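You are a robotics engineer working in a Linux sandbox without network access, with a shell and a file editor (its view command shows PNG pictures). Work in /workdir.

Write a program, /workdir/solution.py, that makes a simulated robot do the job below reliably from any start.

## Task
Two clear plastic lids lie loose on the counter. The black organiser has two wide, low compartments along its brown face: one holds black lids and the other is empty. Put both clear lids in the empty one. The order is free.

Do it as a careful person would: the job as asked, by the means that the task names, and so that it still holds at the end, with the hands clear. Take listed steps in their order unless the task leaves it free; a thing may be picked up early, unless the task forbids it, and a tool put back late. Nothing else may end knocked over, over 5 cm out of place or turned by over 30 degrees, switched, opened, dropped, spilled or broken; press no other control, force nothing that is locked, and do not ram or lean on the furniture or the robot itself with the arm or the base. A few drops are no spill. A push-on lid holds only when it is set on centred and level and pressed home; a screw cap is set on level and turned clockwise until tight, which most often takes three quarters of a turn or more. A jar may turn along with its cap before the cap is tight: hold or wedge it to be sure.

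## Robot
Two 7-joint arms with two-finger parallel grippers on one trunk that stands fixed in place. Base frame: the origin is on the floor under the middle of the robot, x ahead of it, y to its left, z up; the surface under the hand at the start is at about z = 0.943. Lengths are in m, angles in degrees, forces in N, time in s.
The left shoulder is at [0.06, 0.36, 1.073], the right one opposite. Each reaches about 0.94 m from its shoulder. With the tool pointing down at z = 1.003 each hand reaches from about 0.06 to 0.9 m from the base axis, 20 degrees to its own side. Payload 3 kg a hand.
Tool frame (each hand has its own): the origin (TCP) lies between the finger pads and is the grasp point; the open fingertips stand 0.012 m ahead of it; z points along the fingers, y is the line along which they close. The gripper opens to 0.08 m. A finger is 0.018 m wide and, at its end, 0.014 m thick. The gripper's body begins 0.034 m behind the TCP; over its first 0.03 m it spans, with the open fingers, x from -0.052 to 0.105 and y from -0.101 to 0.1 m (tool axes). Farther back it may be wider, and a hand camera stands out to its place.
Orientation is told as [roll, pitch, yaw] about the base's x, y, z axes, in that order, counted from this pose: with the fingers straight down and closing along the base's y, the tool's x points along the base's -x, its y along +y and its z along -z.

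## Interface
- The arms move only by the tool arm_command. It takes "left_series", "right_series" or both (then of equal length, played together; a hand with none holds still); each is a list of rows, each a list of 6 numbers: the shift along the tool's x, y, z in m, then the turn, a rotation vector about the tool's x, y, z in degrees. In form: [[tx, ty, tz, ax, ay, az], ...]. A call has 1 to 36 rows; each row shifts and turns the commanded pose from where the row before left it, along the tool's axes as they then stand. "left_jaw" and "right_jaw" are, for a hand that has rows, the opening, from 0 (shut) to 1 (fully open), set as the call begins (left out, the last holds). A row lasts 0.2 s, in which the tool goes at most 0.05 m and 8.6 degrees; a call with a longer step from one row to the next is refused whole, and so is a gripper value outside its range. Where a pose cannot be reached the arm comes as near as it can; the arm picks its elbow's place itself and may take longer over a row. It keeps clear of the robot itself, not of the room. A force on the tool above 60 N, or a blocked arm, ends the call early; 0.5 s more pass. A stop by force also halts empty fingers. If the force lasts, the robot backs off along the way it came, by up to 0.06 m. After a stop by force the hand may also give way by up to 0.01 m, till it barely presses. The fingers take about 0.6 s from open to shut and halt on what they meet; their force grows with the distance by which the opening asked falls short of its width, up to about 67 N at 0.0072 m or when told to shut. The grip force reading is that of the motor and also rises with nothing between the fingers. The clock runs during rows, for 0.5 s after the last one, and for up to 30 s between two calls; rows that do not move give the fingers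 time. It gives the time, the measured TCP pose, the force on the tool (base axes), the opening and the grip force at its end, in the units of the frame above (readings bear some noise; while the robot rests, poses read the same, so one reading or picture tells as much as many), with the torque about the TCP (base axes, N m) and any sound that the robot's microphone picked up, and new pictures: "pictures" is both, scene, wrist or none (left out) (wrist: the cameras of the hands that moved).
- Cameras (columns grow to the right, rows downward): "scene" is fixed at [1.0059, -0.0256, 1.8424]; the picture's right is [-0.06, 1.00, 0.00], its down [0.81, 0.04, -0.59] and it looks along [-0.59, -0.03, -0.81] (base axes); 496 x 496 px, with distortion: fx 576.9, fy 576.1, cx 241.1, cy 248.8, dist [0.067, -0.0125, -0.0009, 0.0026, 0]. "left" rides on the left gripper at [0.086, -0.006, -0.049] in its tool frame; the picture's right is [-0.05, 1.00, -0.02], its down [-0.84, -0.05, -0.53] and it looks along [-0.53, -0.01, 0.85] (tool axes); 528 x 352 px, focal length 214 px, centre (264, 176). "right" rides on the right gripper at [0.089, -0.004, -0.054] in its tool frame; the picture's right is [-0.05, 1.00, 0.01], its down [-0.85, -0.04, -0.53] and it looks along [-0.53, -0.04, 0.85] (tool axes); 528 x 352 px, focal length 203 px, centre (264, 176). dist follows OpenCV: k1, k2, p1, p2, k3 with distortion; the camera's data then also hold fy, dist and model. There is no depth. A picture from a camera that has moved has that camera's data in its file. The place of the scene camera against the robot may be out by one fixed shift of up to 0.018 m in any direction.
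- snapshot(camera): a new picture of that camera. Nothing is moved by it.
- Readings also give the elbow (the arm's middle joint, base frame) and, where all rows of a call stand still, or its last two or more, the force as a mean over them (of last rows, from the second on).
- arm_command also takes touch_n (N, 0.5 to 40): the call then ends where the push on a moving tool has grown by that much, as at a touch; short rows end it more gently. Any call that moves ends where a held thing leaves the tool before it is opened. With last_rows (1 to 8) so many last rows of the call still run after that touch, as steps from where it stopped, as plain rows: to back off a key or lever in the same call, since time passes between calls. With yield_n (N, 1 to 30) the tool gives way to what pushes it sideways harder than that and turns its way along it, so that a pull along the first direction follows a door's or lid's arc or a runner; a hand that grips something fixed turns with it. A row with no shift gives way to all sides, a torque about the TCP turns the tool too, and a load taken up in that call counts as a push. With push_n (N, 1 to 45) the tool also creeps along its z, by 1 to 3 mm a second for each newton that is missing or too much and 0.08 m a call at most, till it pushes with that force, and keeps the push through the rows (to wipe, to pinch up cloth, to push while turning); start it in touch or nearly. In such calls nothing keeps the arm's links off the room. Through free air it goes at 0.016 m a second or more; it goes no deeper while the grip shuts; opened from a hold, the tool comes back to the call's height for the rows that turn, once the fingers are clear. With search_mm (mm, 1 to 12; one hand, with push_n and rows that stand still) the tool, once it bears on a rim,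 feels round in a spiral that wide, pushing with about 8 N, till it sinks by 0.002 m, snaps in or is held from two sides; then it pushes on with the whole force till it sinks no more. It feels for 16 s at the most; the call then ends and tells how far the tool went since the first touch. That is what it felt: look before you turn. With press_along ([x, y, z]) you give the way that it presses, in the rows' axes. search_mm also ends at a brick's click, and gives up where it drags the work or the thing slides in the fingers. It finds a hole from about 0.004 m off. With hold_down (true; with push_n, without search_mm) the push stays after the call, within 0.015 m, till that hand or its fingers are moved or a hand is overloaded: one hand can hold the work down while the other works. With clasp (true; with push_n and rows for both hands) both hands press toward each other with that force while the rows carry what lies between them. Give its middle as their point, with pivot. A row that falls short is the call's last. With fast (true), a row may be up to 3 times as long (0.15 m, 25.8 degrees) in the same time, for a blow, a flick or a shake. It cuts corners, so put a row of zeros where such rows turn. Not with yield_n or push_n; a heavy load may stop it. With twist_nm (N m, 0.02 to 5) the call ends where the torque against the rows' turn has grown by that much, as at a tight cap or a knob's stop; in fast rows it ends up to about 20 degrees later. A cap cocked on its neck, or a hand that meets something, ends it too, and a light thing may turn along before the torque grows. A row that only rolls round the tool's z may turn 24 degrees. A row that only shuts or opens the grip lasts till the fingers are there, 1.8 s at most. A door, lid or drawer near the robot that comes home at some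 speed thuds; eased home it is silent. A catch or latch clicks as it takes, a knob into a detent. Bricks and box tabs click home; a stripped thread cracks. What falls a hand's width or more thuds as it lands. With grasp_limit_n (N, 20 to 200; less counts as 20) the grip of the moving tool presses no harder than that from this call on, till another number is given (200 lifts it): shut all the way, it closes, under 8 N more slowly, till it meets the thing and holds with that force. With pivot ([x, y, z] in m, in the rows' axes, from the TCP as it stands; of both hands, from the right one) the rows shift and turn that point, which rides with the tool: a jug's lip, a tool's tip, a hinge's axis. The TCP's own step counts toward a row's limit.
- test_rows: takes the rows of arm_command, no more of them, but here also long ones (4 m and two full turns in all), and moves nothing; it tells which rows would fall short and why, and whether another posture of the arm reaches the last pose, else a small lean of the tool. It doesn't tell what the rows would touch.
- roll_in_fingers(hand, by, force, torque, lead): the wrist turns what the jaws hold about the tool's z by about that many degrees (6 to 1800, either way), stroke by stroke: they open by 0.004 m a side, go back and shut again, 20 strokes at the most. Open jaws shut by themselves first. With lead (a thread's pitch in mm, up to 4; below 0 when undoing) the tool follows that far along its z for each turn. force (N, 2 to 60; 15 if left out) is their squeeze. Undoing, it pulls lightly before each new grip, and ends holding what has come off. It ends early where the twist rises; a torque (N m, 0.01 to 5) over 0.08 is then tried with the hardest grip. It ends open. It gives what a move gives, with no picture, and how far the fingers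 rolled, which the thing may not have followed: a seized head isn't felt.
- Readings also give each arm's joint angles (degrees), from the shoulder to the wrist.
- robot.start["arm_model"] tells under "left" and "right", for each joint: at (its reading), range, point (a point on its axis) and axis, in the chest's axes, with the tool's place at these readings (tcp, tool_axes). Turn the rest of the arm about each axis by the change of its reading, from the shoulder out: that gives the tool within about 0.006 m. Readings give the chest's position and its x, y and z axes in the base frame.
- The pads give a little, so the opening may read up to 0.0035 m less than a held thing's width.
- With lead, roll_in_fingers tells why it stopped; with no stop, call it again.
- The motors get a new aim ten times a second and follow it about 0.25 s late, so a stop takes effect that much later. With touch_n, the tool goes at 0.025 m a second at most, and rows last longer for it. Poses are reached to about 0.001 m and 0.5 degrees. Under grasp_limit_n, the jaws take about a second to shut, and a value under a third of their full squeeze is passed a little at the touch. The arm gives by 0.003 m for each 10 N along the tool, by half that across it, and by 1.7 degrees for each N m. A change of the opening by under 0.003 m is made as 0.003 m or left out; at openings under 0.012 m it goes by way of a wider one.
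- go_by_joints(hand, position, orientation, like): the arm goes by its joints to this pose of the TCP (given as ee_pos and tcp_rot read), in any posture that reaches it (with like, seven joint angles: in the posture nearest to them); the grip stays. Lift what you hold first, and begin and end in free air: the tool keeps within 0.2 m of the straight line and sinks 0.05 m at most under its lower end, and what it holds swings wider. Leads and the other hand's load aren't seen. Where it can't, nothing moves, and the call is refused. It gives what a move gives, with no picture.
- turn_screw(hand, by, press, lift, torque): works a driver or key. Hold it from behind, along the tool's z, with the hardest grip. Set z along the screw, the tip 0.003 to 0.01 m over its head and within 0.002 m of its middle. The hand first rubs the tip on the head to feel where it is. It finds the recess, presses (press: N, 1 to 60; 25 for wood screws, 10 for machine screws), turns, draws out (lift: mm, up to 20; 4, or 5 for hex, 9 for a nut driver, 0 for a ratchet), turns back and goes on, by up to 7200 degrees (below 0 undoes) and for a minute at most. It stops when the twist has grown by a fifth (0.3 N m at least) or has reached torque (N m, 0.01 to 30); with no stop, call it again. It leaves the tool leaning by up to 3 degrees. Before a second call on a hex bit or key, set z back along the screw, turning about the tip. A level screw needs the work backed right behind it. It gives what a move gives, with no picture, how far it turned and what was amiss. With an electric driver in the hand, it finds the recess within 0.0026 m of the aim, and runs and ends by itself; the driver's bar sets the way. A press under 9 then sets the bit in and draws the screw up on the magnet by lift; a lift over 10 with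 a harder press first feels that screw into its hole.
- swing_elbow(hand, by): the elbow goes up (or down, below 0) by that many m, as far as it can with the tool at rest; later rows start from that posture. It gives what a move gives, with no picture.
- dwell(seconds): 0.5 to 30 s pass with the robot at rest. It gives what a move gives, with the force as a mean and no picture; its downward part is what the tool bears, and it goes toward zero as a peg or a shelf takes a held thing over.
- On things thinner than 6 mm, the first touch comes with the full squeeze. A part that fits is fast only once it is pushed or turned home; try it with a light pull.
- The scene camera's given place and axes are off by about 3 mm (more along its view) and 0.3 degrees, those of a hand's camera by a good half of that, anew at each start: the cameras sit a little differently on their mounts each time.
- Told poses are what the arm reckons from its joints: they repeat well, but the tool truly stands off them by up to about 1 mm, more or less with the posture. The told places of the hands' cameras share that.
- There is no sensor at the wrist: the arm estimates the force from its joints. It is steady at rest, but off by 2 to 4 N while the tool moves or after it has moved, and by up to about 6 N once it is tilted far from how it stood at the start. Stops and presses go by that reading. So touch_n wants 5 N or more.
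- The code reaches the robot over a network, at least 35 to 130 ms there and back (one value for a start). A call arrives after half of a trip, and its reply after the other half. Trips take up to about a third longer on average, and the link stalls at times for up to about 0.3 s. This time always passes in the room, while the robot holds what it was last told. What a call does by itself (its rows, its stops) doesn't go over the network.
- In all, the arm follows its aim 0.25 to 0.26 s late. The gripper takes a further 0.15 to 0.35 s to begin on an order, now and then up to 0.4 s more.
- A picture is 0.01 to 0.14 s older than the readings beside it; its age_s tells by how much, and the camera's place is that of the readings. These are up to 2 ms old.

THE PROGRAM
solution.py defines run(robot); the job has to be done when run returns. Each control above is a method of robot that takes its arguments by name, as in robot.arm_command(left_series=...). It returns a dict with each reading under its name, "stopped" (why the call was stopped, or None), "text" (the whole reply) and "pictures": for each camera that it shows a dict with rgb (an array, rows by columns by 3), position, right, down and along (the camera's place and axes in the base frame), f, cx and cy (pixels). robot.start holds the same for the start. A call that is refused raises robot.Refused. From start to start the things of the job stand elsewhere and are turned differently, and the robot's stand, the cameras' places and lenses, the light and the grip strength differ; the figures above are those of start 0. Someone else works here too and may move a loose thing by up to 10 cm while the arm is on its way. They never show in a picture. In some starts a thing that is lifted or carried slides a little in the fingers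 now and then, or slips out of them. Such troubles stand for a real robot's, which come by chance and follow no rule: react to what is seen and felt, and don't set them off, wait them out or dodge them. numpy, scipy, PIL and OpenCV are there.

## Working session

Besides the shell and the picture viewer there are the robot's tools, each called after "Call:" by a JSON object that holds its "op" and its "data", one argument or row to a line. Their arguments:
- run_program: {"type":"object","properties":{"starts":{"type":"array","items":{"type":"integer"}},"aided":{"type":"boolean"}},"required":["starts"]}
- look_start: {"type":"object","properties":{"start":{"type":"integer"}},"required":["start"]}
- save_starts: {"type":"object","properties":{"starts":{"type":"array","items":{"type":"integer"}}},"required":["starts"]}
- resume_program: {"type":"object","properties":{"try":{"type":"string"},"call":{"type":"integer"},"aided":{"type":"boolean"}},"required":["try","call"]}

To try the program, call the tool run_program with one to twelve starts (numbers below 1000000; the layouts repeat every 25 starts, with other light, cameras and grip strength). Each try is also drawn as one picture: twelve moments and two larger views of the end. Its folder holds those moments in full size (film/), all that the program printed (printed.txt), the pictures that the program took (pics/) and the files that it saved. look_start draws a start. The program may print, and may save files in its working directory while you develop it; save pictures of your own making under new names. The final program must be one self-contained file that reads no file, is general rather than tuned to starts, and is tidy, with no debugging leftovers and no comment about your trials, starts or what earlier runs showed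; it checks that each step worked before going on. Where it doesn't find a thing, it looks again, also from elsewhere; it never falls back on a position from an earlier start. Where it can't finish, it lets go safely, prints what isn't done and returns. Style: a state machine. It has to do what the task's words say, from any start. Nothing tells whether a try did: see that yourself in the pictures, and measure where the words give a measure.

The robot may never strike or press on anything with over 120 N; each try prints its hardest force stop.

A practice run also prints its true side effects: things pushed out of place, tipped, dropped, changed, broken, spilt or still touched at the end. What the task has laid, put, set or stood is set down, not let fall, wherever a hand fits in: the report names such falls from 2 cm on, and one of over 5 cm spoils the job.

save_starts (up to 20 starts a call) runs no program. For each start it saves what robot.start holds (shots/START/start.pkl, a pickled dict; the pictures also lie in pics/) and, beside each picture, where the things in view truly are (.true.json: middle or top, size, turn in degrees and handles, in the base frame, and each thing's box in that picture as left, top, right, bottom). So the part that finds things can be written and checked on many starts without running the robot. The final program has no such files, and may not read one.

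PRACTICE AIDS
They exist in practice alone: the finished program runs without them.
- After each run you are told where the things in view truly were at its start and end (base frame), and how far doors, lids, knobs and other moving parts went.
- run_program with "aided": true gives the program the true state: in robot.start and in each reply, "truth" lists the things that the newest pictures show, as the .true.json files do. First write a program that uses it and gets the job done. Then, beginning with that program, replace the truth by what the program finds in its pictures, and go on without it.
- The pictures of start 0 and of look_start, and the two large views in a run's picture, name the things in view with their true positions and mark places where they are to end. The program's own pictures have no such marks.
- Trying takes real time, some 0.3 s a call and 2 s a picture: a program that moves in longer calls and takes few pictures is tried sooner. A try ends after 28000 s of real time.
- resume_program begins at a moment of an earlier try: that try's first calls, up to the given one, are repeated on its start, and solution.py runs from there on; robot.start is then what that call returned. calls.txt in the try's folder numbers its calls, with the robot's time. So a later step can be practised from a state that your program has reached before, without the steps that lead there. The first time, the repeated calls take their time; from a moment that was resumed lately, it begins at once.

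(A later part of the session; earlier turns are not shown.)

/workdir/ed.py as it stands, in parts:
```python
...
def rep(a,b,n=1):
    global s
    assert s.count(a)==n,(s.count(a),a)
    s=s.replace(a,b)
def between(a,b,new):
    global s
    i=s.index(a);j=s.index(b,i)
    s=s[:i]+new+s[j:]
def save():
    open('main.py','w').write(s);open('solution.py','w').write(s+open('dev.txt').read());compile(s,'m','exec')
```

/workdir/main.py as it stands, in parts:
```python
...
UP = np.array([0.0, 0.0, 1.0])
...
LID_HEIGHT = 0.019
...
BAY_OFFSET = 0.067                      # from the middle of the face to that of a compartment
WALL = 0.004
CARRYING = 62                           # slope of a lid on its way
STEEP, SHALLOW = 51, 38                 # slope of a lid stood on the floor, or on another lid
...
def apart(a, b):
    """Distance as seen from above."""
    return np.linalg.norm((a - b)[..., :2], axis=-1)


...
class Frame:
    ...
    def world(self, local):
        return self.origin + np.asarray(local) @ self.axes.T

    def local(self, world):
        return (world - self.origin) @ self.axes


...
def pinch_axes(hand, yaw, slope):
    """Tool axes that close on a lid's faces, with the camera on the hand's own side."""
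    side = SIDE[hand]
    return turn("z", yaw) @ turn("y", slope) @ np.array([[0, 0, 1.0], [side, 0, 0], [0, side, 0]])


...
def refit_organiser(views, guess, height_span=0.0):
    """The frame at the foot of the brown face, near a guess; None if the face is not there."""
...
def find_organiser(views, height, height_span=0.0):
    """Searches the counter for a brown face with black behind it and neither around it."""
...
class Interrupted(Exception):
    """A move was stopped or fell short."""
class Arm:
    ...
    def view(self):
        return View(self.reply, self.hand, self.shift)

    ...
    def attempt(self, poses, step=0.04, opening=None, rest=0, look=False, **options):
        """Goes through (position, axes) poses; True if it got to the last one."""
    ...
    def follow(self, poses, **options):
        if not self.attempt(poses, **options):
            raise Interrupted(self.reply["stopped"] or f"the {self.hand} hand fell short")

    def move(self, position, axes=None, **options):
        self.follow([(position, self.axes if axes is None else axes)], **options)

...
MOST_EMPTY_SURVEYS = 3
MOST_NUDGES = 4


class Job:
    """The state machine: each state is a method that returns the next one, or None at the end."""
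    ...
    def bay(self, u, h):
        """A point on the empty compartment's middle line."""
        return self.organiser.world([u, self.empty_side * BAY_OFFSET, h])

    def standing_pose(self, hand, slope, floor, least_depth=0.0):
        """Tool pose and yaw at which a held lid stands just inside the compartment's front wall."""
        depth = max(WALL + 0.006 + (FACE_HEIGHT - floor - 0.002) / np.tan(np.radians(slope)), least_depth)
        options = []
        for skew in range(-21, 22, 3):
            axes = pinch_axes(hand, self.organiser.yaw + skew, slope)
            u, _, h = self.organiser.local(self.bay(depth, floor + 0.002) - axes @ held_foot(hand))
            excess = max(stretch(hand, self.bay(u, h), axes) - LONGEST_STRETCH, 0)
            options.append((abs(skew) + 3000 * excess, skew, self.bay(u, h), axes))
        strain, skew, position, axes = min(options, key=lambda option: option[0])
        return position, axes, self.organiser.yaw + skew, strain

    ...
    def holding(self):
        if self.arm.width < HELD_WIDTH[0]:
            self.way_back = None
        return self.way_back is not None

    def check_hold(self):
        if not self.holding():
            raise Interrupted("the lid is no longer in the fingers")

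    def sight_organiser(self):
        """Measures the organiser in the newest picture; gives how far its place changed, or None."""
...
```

```bash
cd /workdir && sed -n 800,1200p main.py; cat dev.txt; cat tr.sh; cat ed.py
```

```text
        depth = max(WALL + 0.006 + (FACE_HEIGHT - floor - 0.002) / np.tan(np.radians(slope)), least_depth)
        options = []
        for skew in range(-21, 22, 3):
            axes = pinch_axes(hand, self.organiser.yaw + skew, slope)
            u, _, h = self.organiser.local(self.bay(depth, floor + 0.002) - axes @ held_foot(hand))
            excess = max(stretch(hand, self.bay(u, h), axes) - LONGEST_STRETCH, 0)
            options.append((abs(skew) + 3000 * excess, skew, self.bay(u, h), axes))
        strain, skew, position, axes = min(options, key=lambda option: option[0])
        return position, axes, self.organiser.yaw + skew, strain

    def placing_hands(self):
        """The hands that reach into the compartment best."""
        strain = {hand: self.standing_pose(hand, STEEP, WALL)[3] for hand in SIDE}
        return [hand for hand in SIDE if strain[hand] <= min(strain.values())]

    def overhanging(self):
        """A lid that lies ready at the edge and the hand to take it, or None."""
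        for lid, hand in itertools.product(self.lids, self.placing_hands()):
            inset, along, _ = self.edge.local(lid.place)
            if inset < EDGE_INSET + 0.0045 and PINCH_PLACES[0] - 0.02 < -SIDE[hand] * along < PINCH_PLACES[-1] + 0.02:
                return lid, hand
        return None

    def forget(self, lid):
        self.lids = [other for other in self.lids if other is not lid]

    def look_again(self, lid, guess):
        """Drops a lid's known place and looks for it around a guess."""
        self.forget(lid)
        self.guesses.insert(0, guess)
        return self.locate

    def still_there(self, lid, span):
        """Whether the newest picture shows the lid; a doubt that a closer look has cleared is not raised again."""
        seen = fit_lid([self.arm.view()], lid.place, span, [lid.upturned])
        if seen.score > LID_STILL_THERE and apart(seen.place, lid.place) < 0.005:
            return True
        cleared = self.doubted is not None and apart(self.doubted, lid.place) < 0.003
        self.doubted = lid.place
        return cleared

    def holding(self):
        if self.arm.width < HELD_WIDTH[0]:
            self.way_back = None
        return self.way_back is not None

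    def check_hold(self):
        if not self.holding():
            raise Interrupted("the lid is no longer in the fingers")

    def sight_organiser(self):
        """Measures the organiser in the newest picture; gives how far its place changed, or None."""
        views, before = [self.arm.view()], self.bay(0, 0)
        found = refit_organiser(views, self.organiser) or find_organiser(views, self.edge.origin[2])
        if found is None:
            return None
        self.organiser = found
        return apart(self.bay(0, 0), before)

    # ------------------------------------------------------------ states

    def survey(self):
        """Looks over the counter with both hands' cameras, from other places each time."""
        if self.empty_surveys >= MOST_EMPTY_SURVEYS:
            return None
        shift = np.array(SURVEY_SHIFTS[self.empty_surveys])
        self.empty_surveys += 1
        replies = []
        for x, y, pitch in SURVEY_POSES:
            poses = {hand: (shift + [x, y * side, SURVEY_HEIGHT], turn("y", pitch) @ DOWN) for hand, side in SIDE.items()}
            rows = {hand + "_series": arm.rows([poses[hand]]) for hand, arm in self.arms.items()}
            count = max(map(len, rows.values())) + 1
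            replies.append(self.robot.arm_command(
                pictures="wrist", **{name: part + [[0.0] * 6] * (count - len(part)) for name, part in rows.items()}))
            for hand, arm in self.arms.items():
                arm.arrive(replies[-1], *poses[hand])
        for hand, arm in self.arms.items():
            arm.parked = True
            if not self.measured:
                arm.shift = camera_shift([View(reply, hand, np.zeros(3)) for reply in replies])
        views = [View(reply, hand, arm.shift) for reply in replies for hand, arm in self.arms.items()]
        if self.measured:
            organiser = find_organiser(views[:2], self.edge.origin[2])
        else:
            organiser = find_organiser(views[:2], ROUGH_COUNTER_Z, 0.024)
        if organiser is None:
            return self.survey
        self.organiser = organiser
        if not self.measured:
            self.empty_side = find_empty_side(views[:2], organiser)
            self.edge = find_edge(views[2:4], organiser.origin[2])
            if self.edge is None or self.empty_side is None:
                return self.survey
        self.counter = CounterMap(views, self.edge, organiser)
        self.lids, self.guesses = [], list(self.counter.candidates)
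        self.counter.note_lids(self.guesses[:LID_COUNT - self.stowed])
        return self.locate if self.measured else self.measure

    def measure(self):
        """Confirms the counter's height and its edge by light touches."""
        arm, seen, spot = self.arm, self.edge, self.free_spot()
        axes = seen.axes @ DOWN
        arm.follow(self.route(arm, spot + 0.045 * UP, axes), opening=0)
        touched = arm.feel(spot - 0.005 * UP)
        height = arm.position[2] - FINGERTIP
        if not touched or abs(height - spot[2]) > 0.011:
            raise Interrupted("the counter is not at the height where it was seen")
        touches = []
        for side in (1, -1):
            along = max(side * np.array([0.09, 0.05, 0.14]),
                        key=lambda v: min([0.09] + [apart(seen.world([0, v, 0]), lid) for lid in self.guesses]))
            outside = np.append(seen.world([-0.03, along, 0])[:2], height - 0.002)
            arm.follow([(arm.position + 0.05 * UP, axes), (outside + 0.045 * UP, axes)])
            if arm.feel(outside) or not arm.feel(outside + 0.04 * seen.ahead):
                raise Interrupted("the counter's edge was not felt where it was seen")
            touches.append(arm.position + FINGER_HALF_WIDTH * seen.ahead)
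            arm.move(outside, axes)
        arm.move(arm.position + 0.05 * UP)
        if max(abs(seen.local(touch)[0]) for touch in touches) > 0.009:
            raise Interrupted("the counter's edge was not felt where it was seen")
        line = touches[0] - touches[1]
        self.edge = Frame([*np.mean(touches, 0)[:2], height], np.degrees(np.arctan2(-line[0], line[1])))
        self.organiser.origin[2] = height
        self.guesses = [np.append(guess[:2], height) for guess in self.guesses]
        self.measured = True
        return self.locate

    def locate(self):
        """Looks at likely places from close by until every lid that is still out is known."""
        wanted = LID_COUNT - self.stowed
        if len(self.lids) >= wanted or not self.guesses:
            return self.choose if self.lids else self.survey
        guess = self.guesses.pop(0)
        if any(apart(guess, place) < 0.05 for place in self.places):
            return self.locate
        arm, axes = self.use(self.hands_for(guess)[0]), self.edge.axes @ DOWN
        self.unwind(arm, axes)
        inset, along, _ = self.edge.local(guess)
        for back, aside in ((0.045, 0), (0, 0.05)):
            position = self.edge.world([max(inset - back, 0.03), along + aside * arm.side, 0.14])
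            while stretch(arm.hand, position, axes) > LONGEST_STRETCH - 0.01 and position[0] > 0.3:
                position[0] -= 0.01
            arm.attempt(self.route(arm, position, axes), opening=FULL_OPENING, look=True)
            if arm.reply["stopped"]:
                raise Interrupted(arm.reply["stopped"])
            found = [lid for lid in find_lids_near(arm.view(), guess, 0.22)
                     if organiser_gap(self.organiser, lid.place) > 0.02]
            fresh = [lid for lid in found if all(apart(lid.place, place) > 0.07 for place in self.places)]
            if fresh and apart(fresh[0].place, guess) > 0.05:
                self.guesses.insert(0, fresh[0].place)
                break
            if fresh:
                self.lids.append(fresh[0])
                self.empty_surveys = 0
                break
        return self.locate

    def choose(self):
        return self.pinch if self.overhanging() else self.slide

    def slide(self):
        """Pushes a lid one stretch of its way to the edge."""
        goals = [(self.edge.world([EDGE_INSET, -SIDE[hand] * along, 0]), abs(along - PINCH_PLACES[1]))
                 for hand in self.placing_hands() for along in PINCH_PLACES]
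        planner = SlidePlanner(self.counter, self.edge, self.organiser, self.empty_side, goals, self.barred)
        slide = planner.first_slide(self.places)
        if slide is None:
            print("There is no free way to slide a lid to the edge.")
            return None
        for hand in filter(slide.within_reach, self.hands_for(slide.start)):
            arm = self.use(hand)
            self.unwind(arm, slide.axes)
            approach = self.route(arm, slide.first + 0.06 * UP, slide.axes)
            if arm.can_follow(approach + [(slide.first, slide.axes), (slide.last, slide.axes)]):
                break
        else:
            self.barred.append(slide)
            return self.slide
        lid = min(self.lids, key=lambda lid: apart(lid.place, slide.start))
        arm.follow(approach, opening=slide.stance.opening, rest=3, look=True)
        if not self.still_there(lid, 0.01):
            return self.look_again(lid, lid.place)
        arm.move(slide.first + 0.025 * UP, step=0.012)
        lowered = arm.attempt([(slide.first, slide.axes)], step=0.005, touch_n=TOUCH_N, look=slide.stance is CRADLE)
        if not lowered or slide.stance is CRADLE and not self.still_there(lid, 0.005):
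            return self.look_again(lid, lid.place)
        if slide.length > 0.04:
            arm.move(slide.last - 0.02 * slide.way, step=0.011)
        arm.follow([(slide.last, slide.axes)] * 2 + [(slide.last - 0.008 * slide.way, slide.axes)], step=0.004)
        self.doubted = None
        return self.look_again(lid, slide.end)

    def pinch(self):
        """Takes the overhanging part of a lid by its faces and lifts it a little."""
        lid, hand = self.overhanging()
        arm, level = self.use(hand), pinch_axes(hand, self.edge.yaw, 0)
        inset, along, _ = self.edge.local(lid.place)
        arm.move(np.maximum(arm.position, [-9, -9, lid.place[2] + 0.24]), opening=PINCH_OPENING)
        arm.swing(self.edge.world([-0.04, along, 0.22]), level, LEVEL_POSTURE)
        arm.move(self.edge.world([-0.005, along, 0.11]), pinch_axes(hand, self.edge.yaw, 50), look=True)
        if not self.still_there(lid, 0.008):
            self.park(arm)
            return self.look_again(lid, lid.place)
        arm.move(self.edge.world([-0.065, along, 0.085]), level)
        height = LID_HEIGHT - PINCH_HEIGHT if lid.upturned else PINCH_HEIGHT
        roll = arm.roll_over() if lid.upturned else 0
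        axes = level @ turn("z", roll)
        inside = self.edge.world([min(inset - PINCH_RADIUS, -FINGERTIP - 0.002), along, height])
        arm.move(self.edge.world([-0.065, along, height]), axes, step=0.02)
        arm.move(inside, axes, step=0.005, touch_n=TOUCH_N)
        arm.grip(0, rest=14, grasp_limit_n=20)
        lifted = HELD_WIDTH[0] < arm.width and arm.attempt([(inside + 0.008 * UP, axes)], step=0.004, rest=2)
        if not (lifted and HELD_WIDTH[0] < arm.width < HELD_WIDTH[1]):
            arm.attempt([(inside, axes)], step=0.004)
            arm.grip(PINCH_OPENING, grasp_limit_n=200)
            raise Interrupted("the lid was not pinched properly")
        self.forget(lid)
        self.way_back = [(self.edge.world([0.07, along, 0.1]), pinch_axes(hand, self.edge.yaw, 45)),
                         (self.edge.world([0.012, along, 0.04]), level),
                         (self.edge.world([-FINGERTIP - 0.002, along, PINCH_HEIGHT + 0.008]), level),
                         (self.edge.world([-FINGERTIP - 0.002, along, PINCH_HEIGHT]), level)]
        if roll:
            arm.move(self.edge.world([0.005, along, 0.075]), axes, step=0.008)
            arm.roll_over([-roll])
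        return self.carry

    def placing(self):
        """The standing pose for the held lid: on the compartment's floor, or on the lid that lies there."""
        if self.pile is None:
            return self.standing_pose(self.arm.hand, STEEP, WALL)
        return self.standing_pose(self.arm.hand, SHALLOW, WALL + LID_HEIGHT, np.clip(self.organiser.local(self.pile)[0] - 0.012, 0.058, 0.066))

    def carry(self):
        """Brings the lid low over the counter to the compartment, the wrist bent well down."""
        arm = self.arm
        arm.follow(self.way_back[1::-1], step=0.008)
        self.check_hold()
        for _ in range(3):
            axes = pinch_axes(arm.hand, self.placing()[2], CARRYING)
            arm.follow([(arm.position + 0.012 * UP, pinch_axes(arm.hand, self.edge.yaw, CARRYING)),
                        (self.bay(-0.1, 0.115), axes)], step=0.018, look=True)
            self.check_hold()
            change = self.sight_organiser()
            if change is None:
                break
            if change < 0.015:
                return self.stand
        raise Interrupted("the organiser is not where it was seen")

    def stand(self):
        """Stands the lid in the compartment, leaning on the front wall, and lets go."""
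        arm, self.nudges = self.arm, 0
        position, axes, _, _ = self.placing()
        above = position + 0.045 * UP - 0.025 * self.organiser.ahead
        arm.follow([(self.bay(-0.07, 0.15), arm.axes), (above + 0.02 * UP - 0.015 * self.organiser.ahead, axes), (above, axes)],
                   step=0.012, look=True)
        if not self.holding():
            return self.inspect
        if (self.sight_organiser() or 0) > 0.01:
            arm.move(arm.position + 0.03 * UP)
            return self.stand
        position, axes, _, _ = self.placing()
        arm.attempt([(position, axes)], step=0.005, touch_n=TOUCH_N)
        if not self.holding():
            return self.inspect
        if np.linalg.norm(arm.position - position) > 0.012:
            raise Interrupted("the lid did not go down into the compartment")
        arm.grip(0.068, grasp_limit_n=200)
        self.way_back = None
        self.leaning = 0.02, self.empty_side * BAY_OFFSET, STEEP if self.pile is None else SHALLOW
        arm.attempt([(position - 0.045 * axes[:, 2], axes)], step=0.008)
        return self.flatten

    def stroke(self):
        """(u, v, h, slope) of the shut fingers on the way that lets the leaning lid slide down."""
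        middle = self.empty_side * BAY_OFFSET
        u, v, slope = self.leaning
        if abs(v - middle) > 0.02:      # on a side wall: sweep it inward over the wall's top
            outer = (v - middle) * self.empty_side > 0
            beyond, h = middle + np.sign(v - middle) * 0.087, FACE_HEIGHT + 0.017 + (0.57 if outer else 0.3) * u
            return [(u, beyond, 0.15, 70), (u, beyond, h, 70), (u, v, h, 70), (u - 0.02, v, 0.15, 70)]
        if slope > SHALLOW:             # steep: push it down along itself with the fingertips
            first = [(-0.026, 0.098, STEEP), (-0.008, 0.061, STEEP)]
        else:                           # shallow: carry its rim through the notch on the fingers' back
            first = [(-0.05, 0.095, STEEP), (-0.05, 0.06, 62), (-0.022, 0.06, 62), (0, 0.065, 62),
                     (-0.028, 0.065, STEEP), (-0.02, 0.061, STEEP)]
        return [(u, middle, h, slope) for u, h, slope in first + [(0.025, 0.061, STEEP), (-0.005, 0.09, STEEP)]]

    def flatten(self):
        """Eases the leaning lid down with the shut fingers."""
        arm, yaw = self.arm, self.placing()[2]
        self.nudges += 1
        poses = [(self.organiser.world(place), pinch_axes(arm.hand, yaw, slope)) for *place, slope in self.stroke()]
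        arm.attempt(poses[:1], step=0.02, opening=0, rest=4)
        if not arm.attempt(poses[1:], step=0.003, touch_n=2 * TOUCH_N):
            arm.attempt(poses[-1:], step=0.008)
        return self.inspect

    def inspect(self):
        """Looks whether one more lid lies in the compartment, and has it pushed again if it still leans."""
        arm = self.arm
        arm.attempt([(self.bay(-0.03, 0.17), pinch_axes(arm.hand, self.placing()[2], STEEP))], step=0.015)
        arm.attempt([(arm.position, arm.axes)], opening=FULL_OPENING, rest=4, look=True, grasp_limit_n=200)
        view = arm.view()
        self.leaning = find_leaning(view, self.organiser, self.empty_side)
        if self.leaning and self.nudges < MOST_NUDGES:
            return self.flatten
        lid = fit_lid([view], self.bay(0.076, WALL), 0.03, layer="bright_lines")
        thickness = haze(view, lid.place, self.bay(0.125, 0.07))
        if lid.score > LID_SEEN and thickness > 1.2 * self.pile_haze and not self.leaning:
            self.pile, self.pile_haze, self.stowed = lid.place, thickness, self.stowed + 1
        self.park(arm)
        return None if self.stowed == LID_COUNT else self.locate

    def recover(self):
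        """Frees the hand and starts afresh from a survey."""
        self.let_go()
        return self.survey

    def let_go(self):
        """Lays a held lid back where it was taken, draws the hand back and parks it."""
        arm = self.arm
        if self.holding():
            rise = [(arm.position + 0.04 * UP - 0.02 * self.organiser.ahead, arm.axes), (self.bay(-0.09, 0.15), arm.axes)]
            near = organiser_gap(self.organiser, arm.position) < 0.06
            arm.attempt(rise * bool(near) + self.way_back[:-1], step=0.008)
            arm.attempt(self.way_back[-1:], step=0.004, touch_n=TOUCH_N)
            arm.attempt([(arm.position, arm.axes)], opening=PINCH_OPENING, rest=4, grasp_limit_n=200)
            self.way_back = None
        if self.edge is not None and not arm.parked:
            arm.attempt([(arm.position - 0.055 * arm.axes[:, 2], arm.axes)], step=0.008)
            self.park(arm)

    def finish(self):
        try:
            self.let_go()
        except (Interrupted, self.robot.Refused) as trouble:
            print(f"The {self.arm.hand} hand could not be parked: {trouble}")
        if self.stowed == LID_COUNT:
            print("Done: both clear lids lie in the compartment that was empty.")
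        else:
            print(f"Not done: {LID_COUNT - self.stowed} of {LID_COUNT} clear lids not seen lying in the compartment.")


def run(robot):
    Job(robot).run()


# ---- development wrapper
import pickle, time
np.set_printoptions(suppress=True, precision=4, linewidth=200)
def run(robot):
    out=open('trace.txt','w');import builtins
    def print(*a): builtins.print(*a,file=out,flush=True)
    log=[];cur={'state':'start','truth':robot.start.get('truth',[])}
    class Rec:
        start=robot.start;Refused=robot.Refused
        def __getattr__(s,n):
            def f(**k):
                r=getattr(robot,n)(**k);cur['n']=cur.get('n',0)+1
                if n=='test_rows':
                    if 'short' in r['text']: print('   test',r['text'][:200])
                    return r
                if r.get('pictures'): cur['truth']=r.get('truth',[])
                log.append((cur['state'],dict(r,call=cur['n'],shift={h:a.shift for h,a in job.arms.items()},org=job.organiser and (job.organiser.origin,job.organiser.yaw),edge=job.edge and (job.edge.origin,job.edge.yaw))))
                odd=[(a,r[a]) for a in r if a not in robot.start and 'mean force' not in a and 'joints allow' not in a and not(cur['state']=='measure' and 'stopped' in a)]
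                if odd: print('   call',cur['n'],str(odd)[:260])
                return r
            return f
    job=Job(Rec());G=globals()
    def tl(): return [t for t in cur['truth'] if t['name']=='clear lid']
    def wrap(name):
        f=getattr(job,name)
        def g():
            cur['state']=name;cur['fits']='';t0=time.time();n=cur.get('n',0)
            try: return f()
            finally:
                if cur.get('n',0)>n:
                    a=job.arm;s=''
                    if name=='survey' and job.counter: s=[p[:2].round(2).tolist() for p in job.counter.candidates]
                    elif name=='locate': s=[(job.edge.local(l.place)[:2].round(4).tolist(),'UP'*l.upturned,round(l.score,2),round(float(min([apart(l.place,np.array(t['centre'])) for t in tl()]+[9])),4)) for l in job.lids[-1:]]
                    elif name=='carry': s=[((a.axes.T@(t['centre']-a.position)).round(3).tolist(),t['tilt']) for t in tl() if np.linalg.norm(t['centre']-a.position)<.07]
                    elif name=='inspect': s=[(job.organiser.local(np.array(t['centre'])).round(3).tolist(),t['tilt']) for t in tl()]
                    print(n,name,a.hand[0],a.width if name in('pinch','carry','flatten') else '',s,cur['fits'])
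        g.__name__=name;setattr(job,name,g)
    for n in STATES: wrap(n)
    f0=fit_lid
    def fl(v,g,span,*a,**k):
        l=f0(v,g,span,*a,**k)
        if cur['state']!='locate': cur['fits']+=f' fit {l.score:.2f}'+'UP'*l.upturned+str(((l.place-g)[:2]*1e3).round().astype(int))
        return l
    keep={n:G[n] for n in('haze','find_leaning')}
    def note(n):
        def g(*a):
            x=keep[n](*a);cur['fits']+=f' {n[-4:]} {np.round(x,3)}' if x is not None else '';return x
        G[n]=g
    for n in keep: note(n)
    G['fit_lid']=fl;p0=SlidePlanner.first_slide
    def fs(s,l):
        t0=time.time();r=p0(s,l)
        if r: cur['fits']+=f'{"" if r.stance is CRADLE else tuple(r.stance)[:3]} {round(r.heading)} {r.length:.3f}'
        return r
    SlidePlanner.first_slide=fs
    try: job.run()
    finally: G.update(keep);G['fit_lid']=f0;SlidePlanner.first_slide=p0;pickle.dump(log,open('log.pkl','wb'))
STATES='survey measure locate slide pinch carry stand flatten inspect recover'.split()
#!/bin/bash
for s in "$@"; do f=$(ls -d runs/*_start$s | tail -1); echo "== $s: $(grep -c slide $f/trace.txt) slides, $(grep -c survey $f/trace.txt) surveys"; grep -E "inspect|call|carry|recover" $f/trace.txt | sed 's/, /,/g' | cut -c1-210; done
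s=open('main.py').read()
def rep(a,b,n=1):
    global s
    assert s.count(a)==n,(s.count(a),a)
    s=s.replace(a,b)
def between(a,b,new):
    global s
    i=s.index(a);j=s.index(b,i)
    s=s[:i]+new+s[j:]
def save():
    open('main.py','w').write(s);open('solution.py','w').write(s+open('dev.txt').read());compile(s,'m','exec')
```

```bash
cd /workdir && cp main.py m3.py && cat > e.py <<'EOF'
from ed import *
between("    def sight_organiser(self):","    # ------------------------------------------------------------ states",'''    def sight_organiser(self):
        """The organiser as the newest picture shows it, or None."""
        views = [self.arm.view()]
        return refit_organiser(views, self.organiser) or find_organiser(views, self.edge.origin[2])

    def displaced(self, organiser):
        """Whether the compartment of this organiser lies well away from its known place."""
        return apart(organiser.world([0, self.empty_side * BAY_OFFSET, 0]), self.bay(0, 0)) > 0.02

''')
between("    def placing(self):","        position, axes, _, _ = self.placing()\n        arm.attempt([(position, axes)], step=0.005",'''    def lift(self):
        """Brings the lid in low over the counter and bends the wrist well down."""
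        arm = self.arm
        arm.follow(self.way_back[1::-1], step=0.008)
        self.check_hold()
        arm.move(arm.position + 0.012 * UP, pinch_axes(arm.hand, self.edge.yaw, CARRYING))
        return self.carry

    def carry(self):
        """Takes the lid to the front of the compartment and measures the organiser from there."""
        arm = self.arm
        arm.move(self.bay(-0.1, 0.115), pinch_axes(arm.hand, self.placing().yaw, CARRYING), step=0.018, look=True)
        self.check_hold()
        organiser = self.sight_organiser()
        if organiser is None:
            raise Interrupted("the organiser is not where it was seen")
        displaced, self.organiser = self.displaced(organiser), organiser
        return self.carry if displaced else self.stand

    def stand(self):
        """Stands the lid in the compartment, leaning on the front wall, and lets go."""
        arm, self.nudges = self.arm, 0
        position, axes, _, _ = self.placing()
        above = position + 0.045 * UP - 0.025 * self.organiser.ahead
        way_in = [(self.bay(-0.07, 0.15), arm.axes), (above + 0.02 * UP - 0.015 * self.organiser.ahead, axes)]
        arm.follow(way_in + [(above, axes)], step=0.012, look=True)
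        if not self.holding():
            return self.inspect
        organiser = self.sight_organiser()
        if organiser is not None and self.displaced(organiser):
            arm.follow(way_in[::-1], step=0.012)
            self.organiser = organiser
            return self.carry
''')
rep("""        position, axes, _, _ = self.placing()
        arm.attempt([(position, axes)], step=0.005""","""        arm.attempt([(position, axes)], step=0.005""")
rep("""            options.append((abs(skew) + 3000 * excess, skew, self.bay(u, h), axes))
        strain, skew, position, axes = min(options, key=lambda option: option[0])
        return position, axes, self.organiser.yaw + skew, strain
""","""            options.append(Placing(self.bay(u, h), axes, self.organiser.yaw + skew, abs(skew) + 3000 * excess))
        return min(options, key=lambda option: option.strain)

    def placing(self):
        \"\"\"The standing pose for the held lid: on the compartment's floor, or on the lid that lies there.\"\"\"
        if self.pile is None:
            return self.standing_pose(self.arm.hand, STEEP, WALL)
        depth = np.clip(self.organiser.local(self.pile)[0] - 0.012, 0.058, 0.066)
        return self.standing_pose(self.arm.hand, SHALLOW, WALL + LID_HEIGHT, depth)
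""")
rep('''"""Tool pose and yaw at which a held lid stands just inside the compartment's front wall."""''','''"""The least strained tool pose at which a held lid stands just inside the compartment's front wall."""''')
rep("STEEP, WALL)[3]","STEEP, WALL).strain")
rep("self.placing()[2]","self.placing().yaw",2)
rep("""MOST_NUDGES = 4
""","""MOST_NUDGES = 4

Placing = namedtuple("Placing", "position axes yaw strain")
""")
save()
EOF
sed -i "s/pinch carry stand/pinch lift carry stand/" dev.txt && python3 e.py && grep -n "placing" main.py
```

```text
811:    def placing(self):
818:    def placing_hands(self):
825:        for lid, hand in itertools.product(self.lids, self.placing_hands()):
971:                 for hand in self.placing_hands() for along in PINCH_PLACES]
1045:        arm.move(self.bay(-0.1, 0.115), pinch_axes(arm.hand, self.placing().yaw, CARRYING), step=0.018, look=True)
1056:        position, axes, _, _ = self.placing()
1095:        arm, yaw = self.arm, self.placing().yaw
1106:        arm.attempt([(self.bay(-0.03, 0.17), pinch_axes(arm.hand, self.placing().yaw, STEEP))], step=0.015)
```

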